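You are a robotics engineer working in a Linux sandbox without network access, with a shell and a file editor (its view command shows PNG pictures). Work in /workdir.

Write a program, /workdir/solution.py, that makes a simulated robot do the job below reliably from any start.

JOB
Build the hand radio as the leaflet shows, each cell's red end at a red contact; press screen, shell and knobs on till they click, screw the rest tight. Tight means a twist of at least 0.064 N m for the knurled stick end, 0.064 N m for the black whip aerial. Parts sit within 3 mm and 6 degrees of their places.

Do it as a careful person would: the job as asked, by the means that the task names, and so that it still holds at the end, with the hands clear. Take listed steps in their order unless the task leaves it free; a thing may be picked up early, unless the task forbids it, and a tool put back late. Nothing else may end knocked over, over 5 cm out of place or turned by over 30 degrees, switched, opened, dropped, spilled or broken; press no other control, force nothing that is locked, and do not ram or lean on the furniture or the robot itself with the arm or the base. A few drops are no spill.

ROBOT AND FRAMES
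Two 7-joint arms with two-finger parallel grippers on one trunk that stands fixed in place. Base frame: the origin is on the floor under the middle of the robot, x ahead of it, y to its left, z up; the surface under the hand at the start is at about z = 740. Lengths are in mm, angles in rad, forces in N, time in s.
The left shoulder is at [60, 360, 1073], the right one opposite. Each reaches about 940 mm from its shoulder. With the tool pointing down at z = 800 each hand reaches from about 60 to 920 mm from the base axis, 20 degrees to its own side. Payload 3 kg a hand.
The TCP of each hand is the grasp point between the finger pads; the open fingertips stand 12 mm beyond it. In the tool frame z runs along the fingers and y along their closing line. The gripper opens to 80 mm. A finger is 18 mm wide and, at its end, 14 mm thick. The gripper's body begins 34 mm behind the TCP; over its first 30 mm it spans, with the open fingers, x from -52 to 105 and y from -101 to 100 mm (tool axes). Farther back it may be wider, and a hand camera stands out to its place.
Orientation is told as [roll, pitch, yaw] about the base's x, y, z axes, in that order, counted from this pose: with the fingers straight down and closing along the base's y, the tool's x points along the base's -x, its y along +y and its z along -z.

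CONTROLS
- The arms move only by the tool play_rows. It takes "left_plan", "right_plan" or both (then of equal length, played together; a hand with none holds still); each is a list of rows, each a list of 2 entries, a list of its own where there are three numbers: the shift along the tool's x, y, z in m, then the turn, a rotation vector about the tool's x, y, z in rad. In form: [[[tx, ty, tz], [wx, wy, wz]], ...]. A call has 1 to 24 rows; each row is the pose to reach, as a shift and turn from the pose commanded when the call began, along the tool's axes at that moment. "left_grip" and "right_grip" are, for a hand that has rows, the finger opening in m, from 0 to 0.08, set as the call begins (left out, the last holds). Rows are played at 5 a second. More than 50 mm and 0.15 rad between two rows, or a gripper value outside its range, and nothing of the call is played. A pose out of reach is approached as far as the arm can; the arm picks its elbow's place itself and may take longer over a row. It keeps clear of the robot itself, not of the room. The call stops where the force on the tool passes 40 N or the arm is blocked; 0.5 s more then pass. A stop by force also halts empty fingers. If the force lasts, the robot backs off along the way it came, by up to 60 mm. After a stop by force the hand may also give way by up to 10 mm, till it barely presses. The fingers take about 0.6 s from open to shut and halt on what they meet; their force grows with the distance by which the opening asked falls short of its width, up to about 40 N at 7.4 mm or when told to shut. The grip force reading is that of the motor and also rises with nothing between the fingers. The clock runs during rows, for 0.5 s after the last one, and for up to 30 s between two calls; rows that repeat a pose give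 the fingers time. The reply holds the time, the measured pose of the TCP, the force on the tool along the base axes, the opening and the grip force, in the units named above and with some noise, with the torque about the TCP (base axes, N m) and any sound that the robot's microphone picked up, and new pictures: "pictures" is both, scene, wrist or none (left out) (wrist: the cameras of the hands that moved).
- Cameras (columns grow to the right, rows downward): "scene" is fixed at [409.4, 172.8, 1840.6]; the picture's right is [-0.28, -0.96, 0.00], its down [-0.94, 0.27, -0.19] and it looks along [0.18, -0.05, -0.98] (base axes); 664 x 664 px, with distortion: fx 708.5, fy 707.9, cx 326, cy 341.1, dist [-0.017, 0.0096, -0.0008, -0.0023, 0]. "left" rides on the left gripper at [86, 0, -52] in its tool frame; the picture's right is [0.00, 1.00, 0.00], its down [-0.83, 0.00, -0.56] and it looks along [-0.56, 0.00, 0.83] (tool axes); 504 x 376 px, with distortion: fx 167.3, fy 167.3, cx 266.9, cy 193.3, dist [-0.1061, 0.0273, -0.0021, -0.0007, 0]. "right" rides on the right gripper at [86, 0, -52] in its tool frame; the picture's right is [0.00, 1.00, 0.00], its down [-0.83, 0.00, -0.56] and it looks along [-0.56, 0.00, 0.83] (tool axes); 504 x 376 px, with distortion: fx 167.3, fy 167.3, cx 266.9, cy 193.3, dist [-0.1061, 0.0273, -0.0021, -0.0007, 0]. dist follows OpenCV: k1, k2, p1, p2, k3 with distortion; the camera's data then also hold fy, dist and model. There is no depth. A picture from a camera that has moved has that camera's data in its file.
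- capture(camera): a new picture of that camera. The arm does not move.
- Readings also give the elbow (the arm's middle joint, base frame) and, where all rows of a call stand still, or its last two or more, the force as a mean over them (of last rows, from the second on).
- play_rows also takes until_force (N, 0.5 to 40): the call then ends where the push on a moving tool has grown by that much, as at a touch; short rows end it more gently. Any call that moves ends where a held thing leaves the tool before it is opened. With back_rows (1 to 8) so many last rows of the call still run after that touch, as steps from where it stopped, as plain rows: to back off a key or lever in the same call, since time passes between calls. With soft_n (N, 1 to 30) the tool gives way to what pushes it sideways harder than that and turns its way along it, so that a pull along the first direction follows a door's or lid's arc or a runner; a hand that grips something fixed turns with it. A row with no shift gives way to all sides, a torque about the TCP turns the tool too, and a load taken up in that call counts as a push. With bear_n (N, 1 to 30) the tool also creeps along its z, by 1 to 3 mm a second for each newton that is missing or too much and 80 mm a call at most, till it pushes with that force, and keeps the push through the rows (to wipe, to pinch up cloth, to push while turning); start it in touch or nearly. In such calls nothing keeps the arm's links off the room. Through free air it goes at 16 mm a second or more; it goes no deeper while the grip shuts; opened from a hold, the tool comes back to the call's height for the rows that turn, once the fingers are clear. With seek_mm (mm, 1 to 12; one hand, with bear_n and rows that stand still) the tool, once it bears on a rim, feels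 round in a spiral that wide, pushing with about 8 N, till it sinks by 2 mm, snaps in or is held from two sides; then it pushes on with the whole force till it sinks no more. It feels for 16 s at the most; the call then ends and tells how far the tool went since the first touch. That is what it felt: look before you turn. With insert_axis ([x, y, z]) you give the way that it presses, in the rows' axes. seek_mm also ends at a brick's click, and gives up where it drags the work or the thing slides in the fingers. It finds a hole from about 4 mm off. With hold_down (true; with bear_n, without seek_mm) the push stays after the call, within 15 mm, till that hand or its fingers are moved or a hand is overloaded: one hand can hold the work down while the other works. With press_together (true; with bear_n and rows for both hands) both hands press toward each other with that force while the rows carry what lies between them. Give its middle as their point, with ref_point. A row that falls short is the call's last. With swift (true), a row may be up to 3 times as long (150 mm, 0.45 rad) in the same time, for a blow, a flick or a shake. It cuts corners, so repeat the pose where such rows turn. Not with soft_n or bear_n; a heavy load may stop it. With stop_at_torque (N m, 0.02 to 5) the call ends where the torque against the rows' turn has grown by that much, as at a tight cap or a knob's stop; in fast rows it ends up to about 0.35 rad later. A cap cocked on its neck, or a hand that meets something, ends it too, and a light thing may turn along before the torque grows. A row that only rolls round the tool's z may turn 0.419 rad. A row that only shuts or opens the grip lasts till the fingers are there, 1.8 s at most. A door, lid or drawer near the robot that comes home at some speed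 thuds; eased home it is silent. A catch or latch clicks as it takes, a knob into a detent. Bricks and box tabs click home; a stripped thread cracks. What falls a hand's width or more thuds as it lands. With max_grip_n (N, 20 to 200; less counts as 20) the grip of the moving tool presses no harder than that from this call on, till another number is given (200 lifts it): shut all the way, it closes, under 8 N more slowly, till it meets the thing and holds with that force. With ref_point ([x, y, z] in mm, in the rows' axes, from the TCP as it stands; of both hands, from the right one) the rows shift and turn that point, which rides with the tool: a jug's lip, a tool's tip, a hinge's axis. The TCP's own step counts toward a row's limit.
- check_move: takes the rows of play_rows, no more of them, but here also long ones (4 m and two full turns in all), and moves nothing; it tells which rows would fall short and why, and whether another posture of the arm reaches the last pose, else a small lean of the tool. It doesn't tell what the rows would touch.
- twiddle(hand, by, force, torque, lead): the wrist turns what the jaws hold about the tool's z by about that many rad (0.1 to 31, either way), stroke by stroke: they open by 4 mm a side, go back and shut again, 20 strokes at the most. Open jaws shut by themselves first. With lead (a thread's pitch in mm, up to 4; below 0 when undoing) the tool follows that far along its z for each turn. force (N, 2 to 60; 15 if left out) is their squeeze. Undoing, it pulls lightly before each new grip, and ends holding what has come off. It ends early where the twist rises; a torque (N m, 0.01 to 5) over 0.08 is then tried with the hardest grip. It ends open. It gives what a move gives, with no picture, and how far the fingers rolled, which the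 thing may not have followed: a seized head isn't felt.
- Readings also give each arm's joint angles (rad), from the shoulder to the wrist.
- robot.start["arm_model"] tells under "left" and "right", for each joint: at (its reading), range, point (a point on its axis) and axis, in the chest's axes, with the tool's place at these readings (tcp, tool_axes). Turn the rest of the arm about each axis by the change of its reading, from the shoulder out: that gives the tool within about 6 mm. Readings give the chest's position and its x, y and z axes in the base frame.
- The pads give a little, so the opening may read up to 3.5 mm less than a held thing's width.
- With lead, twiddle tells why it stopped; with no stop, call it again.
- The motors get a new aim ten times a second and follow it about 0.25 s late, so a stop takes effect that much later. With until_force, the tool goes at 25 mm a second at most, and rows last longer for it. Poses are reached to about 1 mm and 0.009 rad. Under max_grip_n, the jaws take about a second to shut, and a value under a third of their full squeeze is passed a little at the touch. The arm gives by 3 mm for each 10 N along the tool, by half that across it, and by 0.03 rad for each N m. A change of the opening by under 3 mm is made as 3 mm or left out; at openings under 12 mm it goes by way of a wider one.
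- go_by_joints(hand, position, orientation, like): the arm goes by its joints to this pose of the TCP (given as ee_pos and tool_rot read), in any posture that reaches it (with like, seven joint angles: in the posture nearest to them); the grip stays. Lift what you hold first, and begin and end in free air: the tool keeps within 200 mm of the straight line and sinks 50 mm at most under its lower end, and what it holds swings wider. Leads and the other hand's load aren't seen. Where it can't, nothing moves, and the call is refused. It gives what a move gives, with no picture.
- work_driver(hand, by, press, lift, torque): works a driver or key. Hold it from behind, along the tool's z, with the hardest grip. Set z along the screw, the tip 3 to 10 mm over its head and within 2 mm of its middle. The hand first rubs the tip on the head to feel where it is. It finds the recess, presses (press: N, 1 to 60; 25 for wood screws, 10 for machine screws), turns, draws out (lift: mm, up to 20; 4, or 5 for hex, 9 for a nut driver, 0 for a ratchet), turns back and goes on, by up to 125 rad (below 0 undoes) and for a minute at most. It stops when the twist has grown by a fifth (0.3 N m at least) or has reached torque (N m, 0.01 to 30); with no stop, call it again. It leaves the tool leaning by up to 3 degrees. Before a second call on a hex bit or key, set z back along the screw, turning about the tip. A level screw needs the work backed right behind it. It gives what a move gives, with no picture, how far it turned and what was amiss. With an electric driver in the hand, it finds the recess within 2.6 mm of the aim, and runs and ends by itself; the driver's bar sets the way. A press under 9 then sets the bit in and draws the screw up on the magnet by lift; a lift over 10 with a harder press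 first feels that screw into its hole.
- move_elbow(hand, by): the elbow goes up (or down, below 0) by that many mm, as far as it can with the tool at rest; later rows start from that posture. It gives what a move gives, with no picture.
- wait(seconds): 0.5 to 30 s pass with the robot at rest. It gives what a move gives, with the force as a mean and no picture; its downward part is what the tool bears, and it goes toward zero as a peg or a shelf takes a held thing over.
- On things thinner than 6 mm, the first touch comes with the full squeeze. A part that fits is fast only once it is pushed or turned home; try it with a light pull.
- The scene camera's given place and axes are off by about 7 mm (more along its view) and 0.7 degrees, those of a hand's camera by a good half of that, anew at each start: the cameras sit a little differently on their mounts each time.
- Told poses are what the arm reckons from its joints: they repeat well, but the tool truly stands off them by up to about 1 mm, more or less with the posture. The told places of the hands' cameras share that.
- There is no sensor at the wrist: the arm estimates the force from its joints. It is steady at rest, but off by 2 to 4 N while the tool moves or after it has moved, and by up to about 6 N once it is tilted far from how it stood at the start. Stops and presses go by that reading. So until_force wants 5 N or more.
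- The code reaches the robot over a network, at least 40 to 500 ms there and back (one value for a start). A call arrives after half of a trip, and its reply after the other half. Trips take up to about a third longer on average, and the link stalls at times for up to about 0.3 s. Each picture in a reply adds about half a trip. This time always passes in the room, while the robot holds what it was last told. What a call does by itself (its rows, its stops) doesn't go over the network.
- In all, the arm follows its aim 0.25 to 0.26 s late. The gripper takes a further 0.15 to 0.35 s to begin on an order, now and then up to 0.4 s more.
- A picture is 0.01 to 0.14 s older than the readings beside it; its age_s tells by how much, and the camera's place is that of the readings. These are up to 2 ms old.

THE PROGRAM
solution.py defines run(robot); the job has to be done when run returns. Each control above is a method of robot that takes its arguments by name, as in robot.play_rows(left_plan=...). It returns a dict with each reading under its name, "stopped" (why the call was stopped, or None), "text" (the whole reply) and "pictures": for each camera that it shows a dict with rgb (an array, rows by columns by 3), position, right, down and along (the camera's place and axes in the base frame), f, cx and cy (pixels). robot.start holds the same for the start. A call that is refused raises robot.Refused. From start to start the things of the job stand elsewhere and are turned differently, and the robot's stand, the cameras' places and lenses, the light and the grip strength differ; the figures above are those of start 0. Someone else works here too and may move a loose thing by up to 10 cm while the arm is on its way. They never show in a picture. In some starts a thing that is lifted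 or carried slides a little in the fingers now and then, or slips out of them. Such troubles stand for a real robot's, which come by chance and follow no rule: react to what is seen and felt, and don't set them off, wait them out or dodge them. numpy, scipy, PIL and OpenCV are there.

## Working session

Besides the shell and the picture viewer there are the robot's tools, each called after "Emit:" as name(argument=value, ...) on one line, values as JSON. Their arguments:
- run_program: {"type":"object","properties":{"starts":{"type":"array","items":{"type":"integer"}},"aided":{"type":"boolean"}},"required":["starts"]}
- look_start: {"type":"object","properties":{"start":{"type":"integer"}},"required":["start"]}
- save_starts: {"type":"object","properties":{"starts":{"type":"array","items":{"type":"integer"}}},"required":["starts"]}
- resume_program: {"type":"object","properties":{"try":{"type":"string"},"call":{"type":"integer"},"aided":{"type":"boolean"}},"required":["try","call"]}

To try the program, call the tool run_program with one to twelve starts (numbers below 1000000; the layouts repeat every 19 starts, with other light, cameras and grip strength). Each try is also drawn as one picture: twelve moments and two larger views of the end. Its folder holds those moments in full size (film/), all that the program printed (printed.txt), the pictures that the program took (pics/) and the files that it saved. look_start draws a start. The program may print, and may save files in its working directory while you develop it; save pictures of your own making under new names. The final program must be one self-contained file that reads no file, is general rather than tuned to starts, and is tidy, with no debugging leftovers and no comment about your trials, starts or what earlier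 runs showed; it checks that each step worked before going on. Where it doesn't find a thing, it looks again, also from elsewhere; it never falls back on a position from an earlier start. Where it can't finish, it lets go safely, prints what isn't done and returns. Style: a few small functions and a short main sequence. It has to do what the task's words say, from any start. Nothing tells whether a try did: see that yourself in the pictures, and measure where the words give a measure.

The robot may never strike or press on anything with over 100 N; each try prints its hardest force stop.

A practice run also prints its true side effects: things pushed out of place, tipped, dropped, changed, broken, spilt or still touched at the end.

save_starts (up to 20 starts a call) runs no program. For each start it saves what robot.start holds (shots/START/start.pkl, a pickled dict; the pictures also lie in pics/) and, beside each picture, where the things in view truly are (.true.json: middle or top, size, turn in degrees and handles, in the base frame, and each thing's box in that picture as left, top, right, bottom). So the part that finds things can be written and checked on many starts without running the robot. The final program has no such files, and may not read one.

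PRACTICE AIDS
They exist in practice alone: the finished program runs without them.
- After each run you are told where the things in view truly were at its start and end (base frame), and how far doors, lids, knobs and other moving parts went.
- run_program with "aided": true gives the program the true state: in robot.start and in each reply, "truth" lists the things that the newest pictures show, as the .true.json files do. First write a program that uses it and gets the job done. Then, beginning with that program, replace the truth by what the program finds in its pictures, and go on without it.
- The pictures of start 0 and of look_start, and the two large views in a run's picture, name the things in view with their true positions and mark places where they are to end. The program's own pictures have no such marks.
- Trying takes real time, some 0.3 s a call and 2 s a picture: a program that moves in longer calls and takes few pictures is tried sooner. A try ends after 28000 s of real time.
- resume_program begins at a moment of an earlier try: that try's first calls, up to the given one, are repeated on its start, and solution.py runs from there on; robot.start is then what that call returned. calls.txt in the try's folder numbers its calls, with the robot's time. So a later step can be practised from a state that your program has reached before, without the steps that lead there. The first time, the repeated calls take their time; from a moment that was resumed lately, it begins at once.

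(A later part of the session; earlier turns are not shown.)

```bash
cd /workdir && cat src/d_arm.py src/e_plan.py
```

```text
from c_see import *  # DEV


# ---------------------------------------------------------------- the arms

class Trouble(Exception):
    """A step did not go as planned."""


class Chain:
    """The joints of one arm."""

    def __init__(self, start, side):
        model = start["arm_model"][side]
        chest = pose(start["chest position"], np.transpose(start["chest axes"]))
        self.at = np.array(model["at"])
        self.low, self.high = np.transpose(model["range"])
        self.points = apply(chest, model["point"])
        self.axes = unit(np.array(model["axis"]) @ chest[:3, :3].T)
        self.tool = chest @ pose(model["tcp"], np.transpose(model["tool_axes"]))

    def forward(self, q):
        """For rows of joint angles: the tool's poses, and the points and directions of the axes."""
        T = np.tile(np.eye(4), (len(q), 1, 1))
        points, axes = np.empty((2, len(q), 7, 3))
        for k, (point, axis) in enumerate(zip(self.points, self.axes)):
            points[:, k], axes[:, k] = T[:, :3, :3] @ point + T[:, :3, 3], T[:, :3, :3] @ axis
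            K, a = cross(np.eye(3), axis), (q[:, k] - self.at[k])[:, None, None]
            step = np.tile(np.eye(4), (len(q), 1, 1))
            step[:, :3, :3] += np.sin(a) * K + (1 - np.cos(a)) * (K @ K)
            step[:, :3, 3] = point - step[:, :3, :3] @ point
            T = T @ step
        return T @ self.tool, points, axes

    def solve(self, goals, seeds=None):
        """For each pose the joint angles, with the elbow up, and how awkward they are (inf: out of reach)."""
        goals = np.reshape(goals, (-1, 4, 4))
        low, high = self.low + .12, self.high - .12
        low[3] = .62
        if seeds is None:
            way = goals[:, :2, 3] - self.points[0, :2]
            seeds = np.tile([0, .5, 0, 1.8, 0, .8, 0], (len(goals), 1))
            seeds[:, 0] = np.arctan2(way[:, 1], way[:, 0]) * self.axes[0, 2]
            tools, _, axes = self.forward(seeds)
            rest = goals[:, :3, :3] @ tools[:, :3, :3].transpose(0, 2, 1)
            quat = Rotation.from_matrix(rest).as_quat()
            spin = 2 * np.arctan2(np.sum(quat[:, :3] * axes[:, 6], 1), quat[:, 3])
            first = (low[6] + high[6]) / 2 - np.pi
            seeds[:, 6] = (spin - first) % (2 * np.pi) + first
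        q = np.clip(np.broadcast_to(seeds, (len(goals), 7)), low, high)
        for k in range(26):
            tools, points, axes = self.forward(q)
            miss = np.c_[(goals[:, :3, 3] - tools[:, :3, 3]) / 300, Rotation.from_matrix(
                goals[:, :3, :3] @ tools[:, :3, :3].transpose(0, 2, 1)).as_rotvec()]
            J = np.concatenate([cross(axes, tools[:, None, :3, 3] - points) / 300, axes], 2).transpose(0, 2, 1)
            free = np.where((q <= low) | (q >= high), .02, 1.) if k % 3 else np.ones_like(q)
            pull = -q * [0, 0, .5, 0, .05, 0, 0] * (k < 16) * free
            JW = J * free[:, None]
            gain = np.linalg.solve(JW @ J.transpose(0, 2, 1) + (.02 if k < 6 else 2e-4) * np.eye(6),
                                   miss[..., None] - J @ pull[..., None])
            step = pull + (JW.transpose(0, 2, 1) @ gain)[..., 0]
            q = np.clip(q + step / np.maximum(1, np.abs(step).max(1) / .5)[:, None], low, high)
        cramp = np.maximum(0, .3 - np.minimum(q - low, high - q)).sum(1) * 3 + .3 * np.abs(q[:, 2])
        return q, np.where(norm(miss) < .003, cramp, np.inf)


def hand_clearance(bench, tool, cloud, opening, stroke=0., shifts=np.zeros((1, 3)), most=30.):
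    """How far the hand, at each of the shifts along its axes, stays from the bench and the cloud."""
    middles, halves = hand_boxes(opening, stroke)
    corners = (middles[:, None] + halves[:, None] * BOX_POINTS).reshape(-1, 3)
    gaps = bench.room(apply(tool, corners + shifts[:, None])).min(1)
    cloud = apply(inv(tool), cloud[norm(cloud - tool[:3, 3]) < 220])
    for middle, half in zip(middles, halves):
        near = cloud[np.all((cloud > middle - half + shifts.min(0) - most)
                            & (cloud < middle + half + shifts.max(0) + most), 1)]
        gaps = np.minimum(gaps, (np.abs(near - middle - shifts[:, None]) - half).max(2).min(1, initial=most))
    return gaps


def shaded(body, eye, points):
    """Whether an arm, given by points along its middle, stands between each point and the eye."""
    rays, body = unit(points - eye)[..., None, :], body - eye
    return np.any((norm(cross(rays, body)) < 72) & (np.sum(rays * body, -1) > 0), -1)


class Arm:
    """One arm with its hand and camera."""

    def __init__(self, robot, side, bench):
        self.robot, self.side, self.bench = robot, side, bench
        self.chain = Chain(robot.start, side)
        self.other = self.held = self.hold = self.width = self.first_seen = None
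        self.bias, self.clicked = np.eye(4), False
        self.read(robot.start)
        self.aim = self.tool
        self.mount = inv(self.tool) @ camera_pose(robot.start["pictures"][side])
        self.home, self.parked = self.tool, self.body(self.joints)

    def read(self, reply):
        turn = Rotation.from_euler("xyz", reply[self.side + "_tool_rot"]).as_matrix()
        self.tool = inv(self.bias) @ pose(reply[self.side + "_ee_pos"], turn) @ DOWN
        self.joints = np.array(reply[self.side + "_joint angles"])
        self.opening = reply[self.side + "_gripper_width"]
        self.force = np.array(reply[self.side + "_contact_force"])
        self.clicked |= any(word in str(reply.get("heard")) for word in ("snap", "click"))
        note("HEARD", reply.get("heard")) if reply.get("heard") else 0  # DEV
        if self.held and ("left the tool" in str(reply["stopped"]) or self.opening < min(self.width - 4, 8)):
            part, self.held = self.held, None
            self.bench.parts.remove(part)
            raise Trouble(f"the {part.kind.name} slipped out of the fingers")
        if self.held:
            self.held.T = self.tool @ self.hold
        return reply

    def play(self, poses, grip=None, **options):
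        """Plays one call of rows through the given poses."""
        steps = [inv(self.aim) @ T for T in poses]
        options[self.side + "_plan"] = [[(T[:3, 3] / 1000).tolist(), rotvec(T).tolist()] for T in steps]
        if grip is not None:
            options[self.side + "_grip"] = float(np.clip(grip, 0, 80)) / 1000
        reply = self.read(self.robot.play_rows(**options))
        self.aim = self.tool if reply["stopped"] or "bear_n" in options else poses[-1]
        return reply

    def follow(self, stops, step=48., **options):
        """Moves the tool straight from pose to pose."""
        rows = []
        for a, b in zip([self.aim] + stops, stops):
            way = np.r_[b[:3, 3] - a[:3, 3], rotvec(b @ inv(a))]
            n = int(max(norm(way[:3]) / step, norm(way[3:]) / .145)) + 1
            rows += [nudged(a, way * k / n) for k in range(1, n + 1)]
        for k in range(0, len(rows), 24):
            reply = self.play(rows[k:k + 24], **options)
            if reply["stopped"]:
                break
        return reply

    def line(self, goal, step=25., **options):
        return self.follow([goal], step, **options)

    def look(self, **options):
        picture = self.play([self.aim], pictures="wrist", **options)["pictures"][self.side]
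        return View(picture, self.tool @ self.mount, self.tool, self.opening)

    def jump(self, goal, joints):
        """Takes a posture by the joints, if the arm agrees to it."""
        told = self.bias @ goal @ DOWN
        with contextlib.suppress(self.robot.Refused):
            reply = self.read(self.robot.go_by_joints(
                hand=self.side, position=told[:3, 3].tolist(), like=joints.tolist(),
                orientation=Rotation.from_matrix(told[:3, :3]).as_euler("xyz").tolist()))
            self.aim = self.tool if reply["stopped"] else goal

    def relax(self):
        """Commands the pose that the tool has, so that it pushes no more."""
        self.jump(self.tool, self.joints)

    def body(self, joints):
        """Points along the middle of the upper arm, the forearm and the hand."""
        (tool,), (points,), _ = self.chain.forward(joints[None])
        hand = apply(tool, [-207 * Z, -140 * Z, (0, 45, -70), (0, -45, -70), (50, 0, -50)])
        return np.r_[spread(points[1], points[3], 60), spread(points[3], points[4], 60), points[4:5], hand]

    def clearance(self, tool, cloud, joints):
        """How far the forearm and the wrist stay from the bench, the cloud and the other arm."""
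        points = self.chain.forward(joints[None])[1][0]
        links = np.r_[spread(points[3], points[4], 60), points[4:5], apply(tool, [-207 * Z, -150 * Z])]
        return min(self.bench.room(links).min(), norm(links[:, None] - cloud[::8]).min(),
                   norm(links[:, None] - self.other.parked).min() - 85) - 68

    def choose_home(self, eye):
        """Picks a place to wait at, on the arm's own side, where it hides little of the bench from an eye."""
        points, bench = self.bench.table(40)[0].reshape(-1, 3), self.bench
        weights = np.exp(-norm(apply(inv(bench.tray), points) / [250, 400, np.inf]) ** 2)
        homes = [pose((x, y * np.sign(self.chain.points[0, 1]), bench.tray[2, 3] + z)) @ DOWN
                 for x in (250, 370, 500) for y in (300, 380, 460) for z in (250, 400, 550)]
        options = [(np.average(shaded(self.body(q), eye, points), weights=weights) + .1 * cramp
                    + norm(np.abs(T[:3, 3]) - (330, 480, 1000)) / 6000, T, q)
                   for T, q, cramp in zip(homes, *self.chain.solve(homes))
                   if hand_clearance(bench, T, np.empty((0, 3)), 80) > 10]
        _, self.home, joints = min(options, key=lambda option: option[0])
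        self.parked = self.body(joints)

    def margins(self, path, cloud):
        """How far the arm, the hand and its load stay from all else, for rows of joint angles."""
        tree, gaps = cKDTree(cloud), []
        for q, tool in zip(path, self.chain.forward(path)[0]):
            gap = min(self.clearance(tool, cloud, q), hand_clearance(self.bench, tool, cloud, self.opening)[0])
            if self.held:
                dots = self.held.kind.shape.dots
                load = apply(tool @ self.hold, dots[::len(dots) // 200 + 1])
                gap = min(gap, self.bench.room(load).min(), tree.query(load, distance_upper_bound=40)[0].min() - 3)
            gaps.append(gap)
        return np.array(gaps)

    def route(self, goal, joints):
        """The poses of a clear way to a goal, over higher ground where the direct way is tight."""
        cloud, best = self.bench.cloud(self.held), None
        for rise, back in ((0, 0), (85, 0), (110, 0), (140, 30), (190, 90), (240, 180)):
            stops = [self.joints]
            for T, q in ((self.tool, self.joints), (goal, joints)) if rise else ():
                via = nudged(T, np.r_[-back * unit(T[:3, 3] - self.chain.points[0])[:2],
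                                      max(0, self.bench.tray[2, 3] + rise - T[2, 3]), 0, 0, 0])
                stops.append(self.chain.solve(via, q)[0][0] if norm(via[:3, 3] - T[:3, 3]) > 1 else q)
            path = np.vstack([np.linspace(a, b, 40) for a, b in zip(stops, stops[1:] + [joints])])
            tools = self.chain.forward(path)[0]
            turns = Rotation.from_matrix(tools[:, :3, :3])
            rows = np.r_[0, np.cumsum(np.maximum(norm(np.diff(tools[:, :3, 3], axis=0)) / 42,
                                                 (turns[1:] * turns[:-1].inv()).magnitude() / .13))]
            path = np.transpose([np.interp(np.linspace(0, rows[-1], 3 * int(rows[-1]) + 7), rows, q) for q in path.T])
            gaps = self.margins(path, cloud)
            spare = np.min(gaps - np.minimum(18, np.linspace(gaps[0], gaps[-1], len(gaps)) - 3))
            if best is None or spare > best[0] + 2:
                best = spare, path
            if spare > 0:
                break
        note("route", rise, best[0], len(best[1]) // 3) if best[0] < 0 else 0  # DEV
        return [*self.chain.forward(best[1][2:-1:3])[0], goal]

    def travel(self, goal, joints=None):
        """Goes to a pose through free air."""
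        if goal is not self.home:
            self.other.park()
        joints = self.chain.solve(goal)[0][0] if joints is None else joints
        stopped = self.follow(self.route(goal, joints))["stopped"]
        note("posture", self.side, self.joints - joints) if np.abs(self.joints - joints).max() > .5 else 0  # DEV
        if goal is self.home or not stopped and not self.is_at(goal) and self.margins(
                np.linspace(self.joints, joints, 15), self.bench.cloud(self.held)).min() > 5:
            self.jump(goal, joints)
        if goal is not self.home and not self.is_at(goal):
            raise Trouble(f"the {self.side} arm did not get to where it was sent")

    def is_at(self, goal):
        return norm(self.tool[:3, 3] - goal[:3, 3]) < 4 and norm(rotvec(goal @ inv(self.tool))) < .03

    def park(self):
        if not self.is_at(self.home):
            self.travel(self.home)
from d_arm import *  # DEV


# ---------------------------------------------------------------- planning

HOVER = 45
SPINS = np.arange(12) * np.pi / 6


def viewpoint(arm, target, radius, seen=(), like=None, near=95., but=None, along=None, firm=.35):
    """A pose like a given one from which the hand's camera sees a ball whole, from a new side or along a line."""
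    like = arm.tool if like is None else like
    heading, options = np.arctan2(-like[1, 0], -like[0, 0]), []
    for spin, tilt in itertools.product(heading + SPINS, (0, .3, .55)):
        turn = turned(Z * spin) @ turned(-Y * tilt) @ DOWN
        cost = norm(rotvec(turn @ inv(like))) * firm
        for ahead, aside, far in itertools.product((.1, .32, .55), (-.7, -.35, 0, .35, .7), (1, 1.3, 1.7, 2.3)):
            if abs(ahead - .32) + radius / (near * far) < .52 or (ahead == .32 and not aside):
                ray = turn[:3, :3] @ unit(np.array([-np.tan(ahead), aside, 1]))
                gain = min([1., *(np.arccos(min(1, ray @ r)) for r in seen)]) if along is None else 2 * ray @ along
                options.append((cost - 2 * gain + far + 4 * max(0, ray[2] + .66) + .1 * abs(aside),
                                target - near * far * ray - turn[:3, :3] @ arm.mount[:3, 3], turn))
    options.sort(key=lambda option: option[0])
    cloud, others = arm.bench.cloud(), arm.bench.cloud(but)
    others = others[(norm(others - target) < 130) & (norm(others - target) > radius)]
    for k in range(0, len(options), 120):
        poses = [pose(at, turn[:3, :3]) for _, at, turn in options[k:k + 120]]
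        for T, q, cramp in zip(poses, *arm.chain.solve(poses)):
            if cramp < 1 and min(arm.clearance(T, cloud, q), hand_clearance(arm.bench, T, cloud, arm.opening)) > 16:
                sight = spread(target, apply(T, arm.mount[:3, 3]), 6)
                if but is None or k > 300 or norm(sight[:, None] - others).min(initial=99) > 7:
                    return T, q
    raise Trouble("there is no place to look from")


class Grip:
    """A way to lay the fingers on a part: their axes in its frame, and the shifts that the TCP may take."""

    def __init__(self, part, solid, closing, pitch):
        low, high = solid.low, solid.high
        middle = (low.mean(0) + high.mean(0)) / 2
        along = turned(closing * pitch)[:3, :3] @ unit(cross(closing, cross(closing, part.T[2, :3])))
        self.part, self.solid, self.width = part, solid, np.ptp(np.r_[low, high] @ closing)
        self.frame = pose(middle, np.transpose([cross(closing, along), closing, along]))
        self.pick = part.T @ self.frame
        self.shifts = None

    def prepare(self, bench, cloud):
        """Weighs the shifts by how well the pads hold there and how clear the hand stays."""
        solid, closing = self.solid, self.frame[:3, 1]
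        flat = not solid.is_round or abs(closing[2]) > .5
        patch = spread(solid.low.mean(0), solid.high.mean(0), 1)
        if flat:
            patch = np.array([p[:3] for p in solid.skin(1.4) if p[3:] @ closing > .99])
        patch = apply(inv(self.frame), patch)
        shifts = np.array([(x, 0, z) for x in np.arange(-22, 23, 1.) for z in np.arange(-26, 12, 1.)])
        shifts = shifts[(shifts[:, 0] % 2 == 0) | (self.width < 13)]
        on = patch - shifts[:, None]
        touch = np.clip(np.minimum(9 - np.abs(on[..., 0]), np.minimum(12 - on[..., 2], on[..., 2] + 9)) / 3, 0, 1)
        share = touch.sum(1) / (65 if flat else 12)
        shifts, touch, share = (a[share > .3] for a in (shifts, touch, share))
        self.centres = apply(self.frame, touch @ patch / touch.sum(1)[:, None])
        off_middle = np.abs(touch @ patch[:, 0] / touch.sum(1) - shifts[:, 0])
        self.costs, self.shifts = 2 * np.maximum(0, 1 - share) + .4 / (1 + share) + .02 * off_middle, shifts
        own = apply(inv(self.frame), self.part.kind.shape.dots)
        own = own[(np.abs(own[:, 1]) > self.width / 2 + 1) | (own[:, 2] < shifts[:, 2].min() - 9)]
        self.weigh(hand_clearance(bench, self.pick, apply(self.pick, own), self.width + 2, 10, shifts, 3), 1, 1.5)
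        if len(self.shifts):
            self.weigh(hand_clearance(bench, self.pick, cloud, self.width, 6, self.shifts, 3), .8, 2.5)

    def weigh(self, gaps, least, ample):
        self.costs = self.costs + .25 * np.maximum(0, ample - gaps)
        self.shifts, self.costs, self.centres = (a[gaps > least] for a in (self.shifts, self.costs, self.centres))

    def best_hold(self, goal, bench, cloud):
        """The cost, and the part's pose in the hand, of the best shift for setting it down at a goal."""
        if self.shifts is None:
            self.prepare(bench, cloud)
        if not len(self.shifts):
            return np.inf, None
        gaps = hand_clearance(bench, goal @ self.frame, cloud, self.width, 4, self.shifts, 2)
        lever = norm(((self.centres - self.part.kind.shape.middle) @ goal[:3, :3].T)[:, :2])
        costs = np.where(gaps > .3, self.costs + lever / 25 + .3 * np.maximum(0, 1.5 - gaps), np.inf)
        return costs.min(), inv(self.frame @ pose(self.shifts[costs.argmin()]))


def grips(part, solid):
    """The grips that come at a solid of a part from above, with the fingers closing about level."""
    T, closings = part.T, [X, Y, -X, -Y]
    if solid.is_round:
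        level = unit(cross(T[2, :3], Z)) if lean(T) > .02 else X
        closings = [level, -level] if lean(T) > .2 else [turned(Z * spin)[:3, :3] @ level for spin in SPINS]
    pitches = np.arange(-10, 11) * np.pi / 36 if lean(T) > .5 else np.arange(-4, 5) * np.pi / 18
    found = [Grip(part, solid, c, pitch) for c in closings + [Z, -Z] if abs(T[2, :3] @ c) < .42
             for pitch in pitches + upright_pitch(T, c, lean(T) < .5)]
    return [grip for grip in found if grip.pick[2, 2] < -.6 and grip.width < 70]


def upright_pitch(T, closing, wanted):
    """The pitch at which a grip runs along the axis of a part that leans."""
    return wanted * np.arcsin(cross(unit(cross(closing, cross(closing, T[2, :3]))), -Z * np.sign(T[2, 2])) @ closing)


class Carry:
    """A plan: which arm takes a part how, and where to."""

    def __init__(self, cost, arm, grip, hold, goal):
        self.cost, self.arm, self.hold, self.goal = cost, arm, hold, goal
        self.part, self.width = grip.part, grip.width


def plan_carry(part, handle, goals_for, arms):
    """The cheapest way to carry a part to one of the goals, with costs, that each grip has; None if none."""
    bench, options, plans = arms[0].bench, [], []
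    cloud = bench.cloud(part)
    candidates = [(grip, goals) for grip in grips(part, handle) for goals in [goals_for(grip)] if goals]
    for arm in arms if candidates else ():
        cramps = reach_costs(arm, [grip.pick for grip, _ in candidates], cloud)
        options += [(cost + cramp + .6 * lean(grip.pick) + .08 * np.arccos(np.clip(
            grip.pick[:3, 1] @ (goal @ grip.frame)[:3, 1], -1, 1)), arm, grip, goal)
            for (grip, goals), cramp in zip(candidates, cramps) if cramp < np.inf for cost, goal in goals]
    options.sort(key=lambda option: option[0])
    while options and (not plans or options[0][0] < min(plan.cost for plan in plans) - .4) and len(plans) < 30:
        options = [option for option in options if option[2].shifts is None or len(option[2].shifts)]
        batch, options = options[:60], options[60:]
        for arm in arms:
            mine = [option for option in batch if option[1] is arm]
            for (cost, _, grip, goal), cramp in zip(mine, reach_costs(arm, [o[3] @ o[2].frame for o in mine], cloud)):
                if cost + cramp < min([np.inf] + [plan.cost - .1 for plan in plans]):
                    extra, hold = grip.best_hold(goal, bench, cloud)
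                    plans += [Carry(cost + cramp + extra, arm, grip, hold, goal)] * int(extra < np.inf)
    return min(plans, key=lambda plan: plan.cost, default=None)


def reach_costs(arm, tools, cloud):
    """How awkward it is for an arm to come down to each pose; inf where it cannot."""
    if not tools:
        return []
    joints, low = arm.chain.solve([pose(Z * 8) @ T for T in tools])
    high = arm.chain.solve([pose(Z * (HOVER + 12)) @ T for T in tools], joints)[1]
    return [cost if cost < 2 and arm.clearance(T, cloud, q) > 5 else np.inf
            for T, q, cost in zip(tools, joints, np.maximum(low, high))]


def seat_goals(kind, seat, most_lean):
    """For each grip, the ways to end in a seat with the hand nearly upright."""
    def goals(grip):
        ends = [seat @ twin for twin in kind.twins[::1 + (kind.fold == ROUND)]] if lean(seat) < 1 else [seat]
        if lean(seat) > 1 and kind.fold == ROUND:
            roll = np.arctan2(*-seat[2, 1::-1]) - np.arctan2(*grip.frame[1::-1, 2])
            ends = [seat @ turned(Z * roll)] * int(kind is not CELL or abs(grip.frame[2, 1]) < .5)
        return [(3 * lean(end @ grip.frame), end) for end in ends if (end @ grip.frame)[2, 2] < -np.cos(most_lean)]
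    return goals


def rest_goals(kind, up, spot, bench, askew):
    """For each grip, the ways to set the part down at a spot, with `up` on top or at most `askew` off it."""
    def goals(grip):
        found, wanted = [], up @ grip.frame[:3, :3]
        for off, drop in itertools.product((0, .09, -.09, .17, -.17, .26, -.26), (.3, 3) if askew else (.3,)):
            tilt = np.arctan2(wanted[0], -wanted[2]) + off
            if abs(off) <= askew and abs(wanted[1]) < .1 and abs(tilt) < .93:
                T = turned(Y * tilt) @ DOWN @ inv(grip.frame)
                T = pose(spot - apply(T, kind.shape.middle)) @ T
                T = pose(Z * (drop - bench.hover(kind.shape, T))) @ T
                found += [(4 * abs(off) + .1 * drop + .6 * abs(tilt), pose(spot, Z * spin) @ pose(-spot) @ T)
                          for spin in SPINS]
        return found
    return goals


def free_spots(bench, part):
    """A few clear and level places for setting a part down, the best first."""
    x, y = np.meshgrid(np.arange(-300., 100, 12), np.arange(-420., 420, 12))
    points = apply(bench.tray, np.c_[x.ravel(), y.ravel(), 0 * x.ravel()])
    points[:, 2] = bench.ground(points)
    radius = part.kind.shape.size / 2
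    room = cKDTree(bench.cloud(part)[:, :2]).query(points[:, :2])[0] - radius
    level = bench.ground(points, radius + 12) == bench.ground(points, -radius - 12)
    costs = np.where(level & (room > 28), norm(points[:, :2] - [480, 0]) / 120 - np.minimum(room, 75) / 40, np.inf)
    spots = []
    while len(spots) < 3 and costs.min() < np.inf:
        spots.append(points[costs.argmin()])
        costs[norm(points - spots[-1]) < 60] = np.inf
    return spots


def on_ground(kind, T, spot, bench):
    """The pose in which a part, turned about as T is, rests level at a spot."""
    T = levelled(kind, T)[0]
    T = pose(spot - apply(T, kind.shape.middle)) @ T
    return pose(-Z * bench.hover(kind.shape, T)) @ T


def plan_seat(part, goal, arms):
    """A plan to take a part straight to its seat."""
    most_lean = .02 if part.kind in (KNOB, *SCREWED) else .2
    return plan_carry(part, part.kind.handles[0], seat_goals(part.kind, goal, most_lean), arms)


def plan_upright(part, handle, arms):
    """A plan to set a part down nearer to the robot and the right way up; one that is upside down, on its side."""
    bench, up = arms[0].bench, part.T[2, :3]
    wanted = [unit(up * [1, 1, 0] + 1e-3 * X)] if part.kind is CELL else [Z] if up[2] > -.5 else [X, Y, -X, -Y]
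    for top, spot in itertools.product(wanted, free_spots(bench, part)):
        plan = plan_carry(part, handle, rest_goals(part.kind, top, spot, bench, .27 * (top @ up < .8)), arms)
        if plan:
            return plan


def plan_shift(part, handle, arms):
    """A plan to set a part down as it lies, at a place and so turned that it can be righted from there."""
    bench, now, fallback = arms[0].bench, part.T, None
    for spot in free_spots(bench, part):
        rests = [on_ground(part.kind, turned(Z * spin) @ now, spot, bench) for spin in SPINS]
        for rest in sorted(rests, key=lambda T: T[0, 2]):
            plan = plan_carry(part, handle, seat_goals(part.kind, pose(.3 * Z) @ rest, .9), arms)
            part.T, fallback = rest, fallback or plan
            handy = plan and plan_upright(part, part.kind.handles[0], arms)
            part.T = now
            if handy:
                return plan
    return fallback


def plan_rest(part, arms):
    """A plan to set a part down somewhere else, if it can be, in a better way."""
    plans = (planner(part, handle, arms) for handle in part.kind.handles for planner in (plan_upright, plan_shift))
    return next(filter(None, plans), None)
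```

```bash
cd /workdir && cat src/f_find.py
```

```text
from e_plan import *  # DEV


# ---------------------------------------------------------------- looking about

LOOKOUTS = [(-250, 140), (-230, 350), (-60, 400), (70, 380), (130, 270), (-80, 190), (60, 110)]
SURE, LIKELY = .28, .17


def set_up(robot):
    """Both arms, at a bench as first guessed from the mat."""
    bench = Bench(pose((700, 0, 740 - TABLE_Z)))
    left, right = arms = [Arm(robot, side, bench) for side in ("left", "right")]
    left.other, right.other = right, left
    views = [View(picture, camera_pose(picture)) for picture in robot.start["pictures"].values()]
    tray, eye = find_mat(views, 740), np.array(robot.start["pictures"]["scene"]["position"])
    if tray is None:
        for arm in arms:
            arm.choose_home(eye)
            arm.park()
        picture = robot.capture(camera="scene")["pictures"]["scene"]
        tray = find_mat(views + [View(picture, camera_pose(picture))] + [arm.look() for arm in arms], 740)
    if tray is None:
        raise Trouble("the mat was not found")
    bench.tray, bench.leaflet = tray, tray @ LEAFLET_AT
    for arm in arms:
        arm.choose_home(eye)
    return arms


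def look_at(arm, target, radius, **wishes):
    arm.travel(*viewpoint(arm, target, radius, **wishes))
    return arm.look()


def tray_views(arm, near):
    """Views of the tray with the hand turned and tilted in several ways."""
    middle, views = apply(arm.bench.tray, 10 * Z), []
    way = middle - arm.chain.points[0]
    for spin, tilt in ((-1.5, 0), (0, .55), (0, 0), (1.5, 0))[::1 if arm.side == "left" else -1]:
        like = turned(Z * (np.arctan2(way[1], way[0]) + spin)) @ turned(-Y * tilt) @ DOWN
        views.append(look_at(arm, middle, near * .42, like=like, near=near, firm=3))
    return views


def tune(arm, views, distant):
    """Finds from views of the empty tray how the camera sits on the hand and how the arm's reckoning is off."""
    tray, mount, share = calibrate(views, arm.bench.tray, distant)
    note("tune", arm.side, tray[:3, 3], rotvec(tray)[2], (inv(arm.mount) @ mount)[:3, 3], share)  # DEV
    if share < .45:
        raise Trouble("the lower shell was not found")
    if arm.side == "left":
        arm.bench.tray = tray
    back = pose(arm.bench.tray[:3, 3] - tray[:3, 3])
    arm.mount, arm.bias, arm.tool, arm.aim = mount, arm.bias @ inv(back), back @ arm.tool, back @ arm.aim
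    for view in views + distant:
        view.tool = back @ view.tool
        view.camera = view.tool @ mount


def scan(arm, spots):
    """Views from above some spots of the tray's frame, told for the left arm."""
    views, bench = [], arm.bench
    for x, y in spots:
        at = apply(bench.tray, (x, y if arm.side == "left" else -y, 130))
        poses = [pose(at, -Y * tilt) @ DOWN for tilt in (0, .2, .4, .6)]
        for T, q, cramp in zip(poses, *arm.chain.solve(poses)):
            if cramp < 1 and hand_clearance(bench, T, bench.cloud(), 80) > 12:
                arm.travel(T, q)
                views.append(arm.look())
                break
    return views


def nearest_arm(arms, point):
    return min(arms, key=lambda arm: norm(point - arm.chain.points[0]) + .15 * norm(point - arm.tool[:3, 3]))


def inspect(arms, target, radius, count, but=None, seen=()):
    """Close views of a ball from different sides."""
    arm, views = nearest_arm(arms, target), []
    for _ in range(count):
        rays = [unit(target - view.eye) for view in [*seen, *views]]
        views.append(look_at(arm, target, radius, seen=rays, but=but, near=max(90, 1.7 * radius)))
    return views


def identify(kind, spot, wanted, views, arms):
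    """The part that best fits what lies at a spot; where the views leave doubt, the hand looks closer."""
    bench = arms[0].bench
    parts = [match(kind, spot, [] if kind in DULL else views, bench)]
    if parts[0].score < SURE:
        with contextlib.suppress(Trouble):
            close = inspect(arms, spot, kind.shape.size / 2 + 16, 2)
            parts = [match(k, spot, close, bench) for k in dict.fromkeys(wanted) if k is kind or {k, kind} <= set(DULL)]
    note("identify", kind.name, spot, [(p.kind.name, round(float(p.score), 2)) for p in parts])  # DEV
    return max(parts, key=lambda part: part.score)


def admit(parts, least, bench):
    """Adds to the known parts those that are missing, fit at least so well and clash with none; gives how many."""
    count = len(bench.parts)
    for part in sorted(parts, key=lambda part: -part.score):
        if part.score > least and part.kind in bench.missing() and not any(map(part.overlaps, bench.parts)):
            bench.parts.append(part)
    return len(bench.parts) - count


def take_stock(views, arms, least):
    """Finds in some views the parts that are not known yet, if they fit at least so well."""
    bench = arms[0].bench
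    survey, tried = Survey(views, bench), {kind.telltale: [] for kind in STOCK}
    for kind in dict.fromkeys(bench.missing()):
        misses = 0
        while kind in bench.missing() and misses < 5:
            spot = survey.spot(kind, tried[kind.telltale])
            if spot is None:
                break
            tried[kind.telltale].append(spot)
            if admit([identify(kind, spot, bench.missing(), views, arms)], least, bench):
                survey.explain(bench.parts[-1].kind.shape, bench.parts[-1].T)
            else:
                misses += 1


def search_bench(arms):
    """Looks all over the bench, from new places each time, till no part is missing."""
    for shift, least in ((35, SURE), (-35, SURE), (0, LIKELY)):
        if arms[0].bench.missing():
            take_stock([view for arm in arms for view in scan(arm, np.add(LOOKOUTS, (-20, shift)))], arms, least)


def get_bearings(arms):
    """Finds the tray, the leaflet and all parts, and tunes both cameras."""
    bench, views = arms[0].bench, {}
    for arm in arms:
        views[arm] = tray_views(arm, 175), scan(arm, LOOKOUTS)
        tune(arm, *views[arm])
    everything = [view for near, distant in views.values() for view in near + distant]
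    bench.leaflet = find_leaflet(everything, bench)
    take_stock(everything, arms, SURE)
    for arm, (near, distant) in views.items():
        tune(arm, near + tray_views(arm, 110), distant)
    search_bench(arms)
    bench.scene = aligned(scene_view(arms), bench)


def scene_view(arms):
    """The scene camera's view of the bench, with both arms out of the way."""
    for arm in arms:
        arm.park()
    picture, last = arms[0].robot.capture(camera="scene")["pictures"]["scene"], arms[0].bench.scene
    return View(picture, last.camera if last else camera_pose(picture))


def match_any(kind, spot, views, bench, but=None):
    """The best fit of a part near a spot, at rest in a usual way or else tumbled."""
    found = match(kind, spot, views, bench, but)
    if found.score < 1.2 * SURE or bench.perch(spot, kind.shape.size / 2):
        found = max(found, match(kind, spot, views, bench, but, tumbled_guesses), key=lambda part: part.score)
    return found


def hollowness(part, views, end):
    """For each view that faces one end (1 or -1) of a round part: how much darker than its rim the middle shows."""
    shape = part.kind.shape
    centre, normal = apply(part.T, Z * shape.middle[2] * (1 + end)), part.T[:3, 2] * end
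    ring = np.c_[np.cos(SPINS), np.sin(SPINS), 0 * SPINS] @ part.T[:3, :3].T
    shades = [[np.log(view.colours(centre + ring * r).mean(1) + 10) for r in (.8, shape.corners[:, 0].max() * .72)]
              for view in views if unit(view.eye - centre) @ normal > .45 and view.shows(centre)]
    return [np.median(rim) - np.mean(middle) for middle, rim in shades]


def find_bore(part, views, arms):
    """Turns a knob's or stick end's pose over if its bore is at the other end."""
    for end in (1, -1):
        if part.T[2, 2] * end > -.3 and not hollowness(part, views, end):
            ray = unit(-part.T[:3, 2] * end - .6 * Z)
            views = views + [look_at(nearest_arm(arms, part.middle), part.middle, 16, near=80, but=part, along=ray)]
    part.T = judge(part.kind, part.T, views, arms[0].bench, part).T
    top, foot = (np.mean(hollowness(part, views, end) or .25) for end in (1, -1))
    note("bore", part.kind.name, lean(part.T), *(np.array(hollowness(part, views, end)) for end in (1, -1)))  # DEV
    if top > foot:
        part.T = part.T @ pose(2 * part.kind.shape.middle * Z, X * np.pi)


def locate(part, arms):
    """Measures a loose part from close by; one that is not there is lost."""
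    bench, kind = arms[0].bench, part.kind
    views = inspect(arms, part.middle, kind.shape.size / 2 + 6, 2, but=part)
    found = judge(kind, part.T, views, bench, part)
    if found.score < 1.2 * SURE:
        search = match_any if bench.perch(part.middle, kind.shape.size / 2) else match
        found = max(found, search(kind, part.middle, views, bench, part), key=lambda p: p.score)
    note("locate", kind.name, found.score, found.middle, kind.apart(found.T, part.T), lean(found.T))  # DEV
    if found.score < LIKELY:
        bench.parts.remove(part)
        raise Trouble(f"the {kind.name} is not where it was")
    part.T = found.T
    if kind in (STICK, KNOB):
        find_bore(part, views, arms)


def find_lost(spots, arms):
    """Looks for lost parts at some spots, and then all over."""
    bench, doubtful = arms[0].bench, []
    for spot in spots:
        with contextlib.suppress(Trouble):
            kinds = list(dict.fromkeys(bench.missing()))
            views = kinds and inspect(arms, spot, max(kind.shape.size for kind in kinds) / 2 + 16, 3)
            found = [match_any(kind, spot, views, bench) for kind in kinds]
            note("lost", [(p.kind.name, round(float(p.score), 2), p.middle, p.T[2, :3]) for p in found]) if found else 0  # DEV
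            admit(found, SURE, bench)
            doubtful += found
    admit(doubtful, LIKELY, bench)
    search_bench(arms)


def keep_track(arms):
    """Finds the parts again that were lost or have moved since the scene camera's last view."""
    bench, view = arms[0].bench, scene_view(arms)
    change = changes(bench.scene, view)
    for part in bench.loose():
        if lookup(change, view.project(apply(part.T, part.kind.shape.dots))).mean() > .15:
            note("stirred", part.kind.name, lookup(change, view.project(apply(part.T, part.kind.shape.dots))).mean())  # DEV
            with contextlib.suppress(Trouble):
                locate(part, arms)
    if bench.missing():
        find_lost(changed_spots(change, view, bench), arms)
    bench.scene = view
```

```bash
cd /workdir && cat src/g_job.py
```

```text
from f_find import *  # DEV


# ---------------------------------------------------------------- taking and putting down

def checkpoint(state, tag):  # DEV
    pass  # DEV


def state(arm, home, tag, reply):  # DEV
    note(tag, (arm.tool - home)[:3, 3], arm.force, "w", arm.opening, str(reply["stopped"])[:90].split("hand): ")[-1][:45], [w for w in reply["text"].split("\n") if not w.startswith(("left", "right", "ch", "cl", "stopped"))])  # DEV


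def settle(arm, goal):
    """Goes the last bit to a pose, and makes up for what the arm stops short."""
    arm.line(goal)
    arm.line(goal @ inv(arm.tool) @ arm.aim)


def sag(arm, view):
    """How much farther out of the fingers than thought a view shows the held part, and the share of edges met."""
    view, give = View(view.picture, arm.mount, np.eye(4), arm.opening), np.array([.01, .4, 3, 1e-3, 1e-3, 1e-3])
    fits = [fit(arm.held.kind.shape, pose(Z * z) @ arm.hold, [view], give, (2, 1.5, 1.2)) for z in (0, 3, -3, 6)]
    T, share = max(fits, key=lambda f: f[1] - .015 * abs(f[0][2, 3] - arm.hold[2, 3]))
    return T[2, 3] - arm.hold[2, 3], share


def check_hold(arm, view):
    """Makes sure that the held part still sits in the fingers as it was gripped."""
    (before, fitted), (now, share) = arm.first_seen, sag(arm, view)
    note("hold", arm.opening - arm.width, "sag", now - before, "share", share, "of", fitted)  # DEV
    if abs(arm.opening - arm.width) > 1.5 or share < .5 * fitted or abs(now - before) > 1.8:
        raise Trouble(f"the {arm.held.kind.name} has slid in the fingers")


def grasp(plan):
    """Grips a part as planned."""
    part, arm, bench = plan.part, plan.arm, plan.arm.bench
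    cloud, goal = bench.cloud(part), part.T @ inv(plan.hold)
    note("plan", part.kind.name, arm.side, plan.cost, inv(plan.hold)[:3, 3], lean(goal), lean(plan.goal @ inv(plan.hold)), lean(plan.goal))  # DEV
    stroke = next((s for s in (22, 16, 11, 8) if hand_clearance(bench, goal, cloud, plan.width, s)[0] > 1.5), 6)
    arm.travel(pose(Z * HOVER) @ goal)
    view = arm.look(grip=plan.width + stroke)
    shift, share = drift(view, [(part.kind.shape, part.T)], bench.neighbours(part.middle, part))
    note("pick", part.kind.name, arm.side, "stroke", stroke, "drift", shift, share)  # DEV
    if share < .22:
        raise Trouble(f"the {part.kind.name} is not under the hand")
    part.T, goal = pose(shift) @ part.T, pose(shift) @ goal
    arm.line(goal, until_force=8)
    note("at grip", (inv(goal) @ arm.tool)[:3, 3], rotvec(inv(goal) @ arm.tool) * 1000)  # DEV
    if arm.tool[2, 3] > goal[2, 3] + 2.5:
        raise Trouble(f"the fingers met something beside the {part.kind.name}")
    hold = pose((inv(arm.tool) @ part.T - plan.hold)[:3, 3] * [1, 0, 1]) @ plan.hold
    view = arm.look(grip=0, max_grip_n=45)
    if not -3.5 < arm.opening - plan.width < 1.5:
        arm.play([arm.aim], grip=plan.width + stroke)
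        raise Trouble(f"the fingers did not shut on the {part.kind.name} as they should")
    arm.held, arm.hold, arm.width = part, hold, arm.opening
    arm.first_seen = sag(arm, view)
    note("gripped", arm.opening, "of", plan.width, *arm.first_seen)  # DEV


def lift(arm, **options):
    return arm.line(pose(Z * HOVER) @ arm.aim, **options)


def carry(arm, goal):
    """Lifts the gripped part and brings it over a goal; gives the view from there."""
    if lift(arm)["stopped"]:
        raise Trouble(f"the {arm.held.kind.name} did not come free")
    arm.travel(pose(Z * HOVER) @ goal @ inv(arm.hold))
    view = arm.look()
    check_hold(arm, view)
    return view


def let_go(arm, stroke):
    """Opens the fingers a little and lifts the hand clear."""
    arm.held = None
    arm.play([arm.aim], grip=arm.width + stroke)
    arm.relax()
    lift(arm)


def set_down(arm, goal, slack=0.):
    """Lowers the held part onto the mat or the table and lets go; it may hang lower than thought by the slack."""
    part, home = arm.held, goal @ inv(arm.hold)
    arm.line(pose(Z * (5 + slack)) @ home)
    state(arm, home, "set", arm.line(pose(-Z * (1 + slack)) @ home, step=2, until_force=5))
    let_go(arm, 10)
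    part.T = on_ground(part.kind, part.T, part.middle, arm.bench)


def put_aside(arm):
    """Sets the held part down on a free spot, tilted as it is."""
    part, bench = arm.held, arm.bench
    for spot, spin in itertools.product(free_spots(bench, part), sorted(SPINS - np.pi, key=abs)):
        goal = pose(spot, Z * spin) @ pose(-part.middle) @ part.T
        goal = pose(-Z * bench.hover(part.kind.shape, goal)) @ goal
        tool, cloud = goal @ inv(arm.hold), bench.cloud(part)
        if reach_costs(arm, [tool], cloud)[0] < 1 and hand_clearance(bench, pose(Z * 2) @ tool, cloud, arm.width, 10) > 0:
            arm.travel(pose(Z * HOVER) @ tool)
            return set_down(arm, goal, slack=12)
    raise Trouble(f"there is no place for the {part.kind.name}")


def free_hands(arms):
    """Lifts the hands clear and puts down what they hold."""
    for arm in arms:
        arm.relax()
        if arm.tool[2, 3] < arm.bench.tray[2, 3] + 130 and lift(arm, until_force=15)["stopped"] and arm.held:
            let_go(arm, 5)
        if arm.held:
            put_aside(arm)


def plan_relief(part, arms):
    """A plan to set a part down in a better way or, where it is hemmed in, to move a loose neighbour away."""
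    near = [other for other in arms[0].bench.loose() if norm(other.middle - part.middle) < 150]
    for mover in sorted(near, key=lambda other: norm(other.middle - part.middle)):
        if mover is not part:
            locate(mover, arms)
        plan = plan_rest(mover, arms)
        if plan:
            return plan
    raise Trouble(f"there is no way to take the {part.kind.name}")


def set_right(part, goal, arms):
    """Measures a part and sets things right till it can be taken to its goal; gives the plan for that."""
    for _ in range(6):
        locate(part, arms)
        plan = plan_seat(part, goal, arms)
        if plan:
            return plan
        plan = plan_relief(part, arms)
        grasp(plan)
        carry(plan.arm, plan.goal)
        set_down(plan.arm, plan.goal)
    raise Trouble(f"the {part.kind.name} could not be set right")


# ---------------------------------------------------------------- building

TIGHT = .09  # N m
TRIES = 8


class Seat:
    """A part's place in the radio, how far above it the way in begins, and the push that takes the part home."""

    def __init__(self, kind, at, depth, push, turn=(0, 0, 0)):
        self.kind, self.T, self.depth, self.push = kind, pose(at, turn), depth, push
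        self.part, self.clicked = None, False


def radio_seats():
    """The seats in the order of the leaflet."""
    return [*(Seat(CELL, (-44, y + 32.3, 16.5), 14, 15, X * np.pi / 2) for y in (48.5, -48.5)),
            Seat(SENDER, (45, 0, 4.7), 8, 8), Seat(SPEAKER, (-43, 0, 4.7), 6.5, 8), Seat(BOARD, (1.5, 0, 9), 8, 8),
            Seat(SCREEN, (-8.6, 0, 10.6), 10, 25), *(Seat(POT, (42, y, 4.7), 7.5, 8) for y in (58, -58)),
            Seat(RED_GIMBAL, (0, 50, 5), 8.5, 8), Seat(BLUE_GIMBAL, (0, -50, 5), 8.5, 8),
            Seat(SHELL, (0, 0, 11.9), 25, 30), *(Seat(KNOB, (42, y, 36.6), 11, 25) for y in (58, -58)),
            *(Seat(STICK, (0, y, 44.3), 9, 8) for y in (50, -50)), Seat(AERIAL, (45, 0, 37.5), 9, 8)]


def radio_drift(view, bench, part, T):
    """By how much a view shows the radio shifted from where it is known to be, with a part at T in the way."""
    seated = [(shape, at) for shape, at in bench.seated() if at is not part.T]
    if any(shape is SHELL.shape for shape, _ in seated):
        return drift(view, seated, [(part.kind.shape, T)])[0]
    return drift(view, [(MARKS, bench.tray)], seated + [(part.kind.shape, T)])[0]


def insert(arm, seat, home):
    """Lowers the held part into its seat, feeling for the seat if it meets a rim."""
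    sunk = home[2, 3] + (5.3 if seat.kind in SCREWED else 2.8)
    state(arm, home, "down", arm.line(pose(Z * (home[2, 3] - 3 - arm.aim[2, 3])) @ arm.aim, step=2, until_force=6))
    for width in (3, 5):
        if arm.tool[2, 3] > sunk:
            touch = arm.tool[2, 3]
            state(arm, home, "seek", arm.play([arm.aim], bear_n=seat.push, seek_mm=width))
            arm.relax()
            if seat.kind in SCREWED and arm.tool[2, 3] < touch - 3:
                return
    if arm.tool[2, 3] > sunk:
        raise Trouble(f"the {seat.kind.name} did not go in")


def press(arm, seat, home):
    """Pushes the held part home; gives whether it has clicked, if it should."""
    state(arm, home, "push", arm.play([arm.aim] * 6, bear_n=seat.push))
    if seat.kind in CLICKED and not arm.clicked:
        state(arm, home, "push", arm.play([arm.aim] * 15, bear_n=30))
    seat.clicked |= arm.clicked
    return seat.clicked or seat.kind not in CLICKED


def screw(arm, home):
    """Turns the part that the hand has set on a thread; gives whether it got tight."""
    state(arm, home, "push", arm.play([arm.aim] * 3, bear_n=5))
    arm.held = None
    arm.relax()
    for _ in range(4):
        reply = arm.read(arm.robot.twiddle(hand=arm.side, by=20, lead=.7, torque=TIGHT))
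        state(arm, home, "twiddle", reply)  # DEV
        if reply["stopped"]:
            break
    arm.relax()
    return "torque asked" in str(reply["stopped"])


def confirm(part, goal, view, arms):
    """Makes sure from a view, or else from a closer look, that a part sits at its goal."""
    bench, shape = arms[0].bench, part.kind.shape
    shown = pose(radio_drift(view, bench, part, goal)) @ goal
    others = bench.neighbours(goal[:3, 3], part)
    T, share = fit(shape, shown, [view], np.array([1, 1, 2, .03, .03, .03]), others=others)
    note("seated", part.kind.name, apply(T, shape.middle) - apply(shown, shape.middle), part.kind.apart(T, shown), share)  # DEV
    part.T, part.seated = goal, False
    if share < .42 or part.kind.apart(T, shown) > 2.5:
        locate(part, arms)
        if part.kind.apart(part.T, goal) > 3.5:
            raise Trouble(f"the {part.kind.name} is not in its place")
    part.T, part.seated = goal, True


def fit_part(seat, arms):
    """Brings the nearest part of its kind to a seat and makes it fast."""
    bench = arms[0].bench
    goal = bench.tray @ seat.T
    loose = [part for part in bench.loose() if part.kind is seat.kind]
    if not loose:
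        raise Trouble(f"the {seat.kind.name} was not found")
    part = min(loose, key=lambda part: norm(part.middle - goal[:3, 3]))
    plan = set_right(part, goal, arms)
    arm = plan.arm
    arm.clicked = False
    grasp(plan)
    if part.kind.apart(part.T, goal) < 5.5:
        home = pose(Z * (goal[2, 3] - part.T[2, 3])) @ arm.tool
    else:
        view = carry(arm, plan.goal)
        home = pose(radio_drift(view, bench, part, part.T)) @ plan.goal @ inv(arm.hold)
        note("aim", (home - plan.goal @ inv(arm.hold))[:3, 3])  # DEV
        checkpoint((arms, SEATS), "hover" + seat.kind.name)  # DEV
        settle(arm, pose(Z * (seat.depth + 3)) @ home)
    insert(arm, seat, home)
    fast = screw(arm, home) if seat.kind in SCREWED else press(arm, seat, home)
    let_go(arm, 6)
    confirm(part, goal, arm.look(), arms)
    if not fast:
        part.seated = False
        raise Trouble(f"the {seat.kind.name} is not fast yet")
    seat.part = part


def review(seats, arms):
    """Makes sure that the parts in the open radio are still in their seats."""
    bench = arms[0].bench
    for side in (1, -1):
        mine = [seat for seat in seats if seat.part and (seat.T[1, 3] >= 0) == (side > 0)]
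        view = mine and look_at(nearest_arm(arms, bench.tray[:3, 3]), apply(bench.tray, (0, 32 * side, 20)), 60,
                                near=125, along=-Z)
        for seat in mine:
            part, seat.part = seat.part, None
            confirm(part, part.T, view, arms)
            seat.part = part


def build(seats, arms):
    """Fills the seats in their order; after trouble it takes stock and tries again."""
    troubles, shaken = [], False
    while seat := next((seat for seat in seats if not seat.part), None):
        try:
            if shaken:
                free_hands(arms)
            keep_track(arms)
            if seat.kind is SHELL or shaken and seat.kind not in (KNOB, *SCREWED):
                review(seats, arms)
            shaken = False
            fit_part(seat, arms)
            checkpoint((arms, seats), "done" + seat.kind.name)  # DEV
        except (Trouble, arms[0].robot.Refused) as trouble:
            note("TROUBLE", trouble)  # DEV
            troubles, shaken = troubles + [seat], True
            if troubles.count(seat) == TRIES:
                raise
            print(f"Trying again: {trouble}.")


def run(robot):
    seats, arms = radio_seats(), []
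    globals()["SEATS"] = seats  # DEV
    try:
        arms = set_up(robot)
        get_bearings(arms)
        checkpoint((arms, seats), "bearings")  # DEV
        build(seats, arms)
    except (Trouble, robot.Refused) as trouble:
        print(f"Stopped: {trouble}.")
    with contextlib.suppress(Trouble, robot.Refused):
        free_hands(arms)
    for arm in arms:
        arm.park()
    undone = [seat.kind.name for seat in seats if not seat.part]
    print("Not fitted: " + ", ".join(undone) + "." if undone else "The radio is built.")
```

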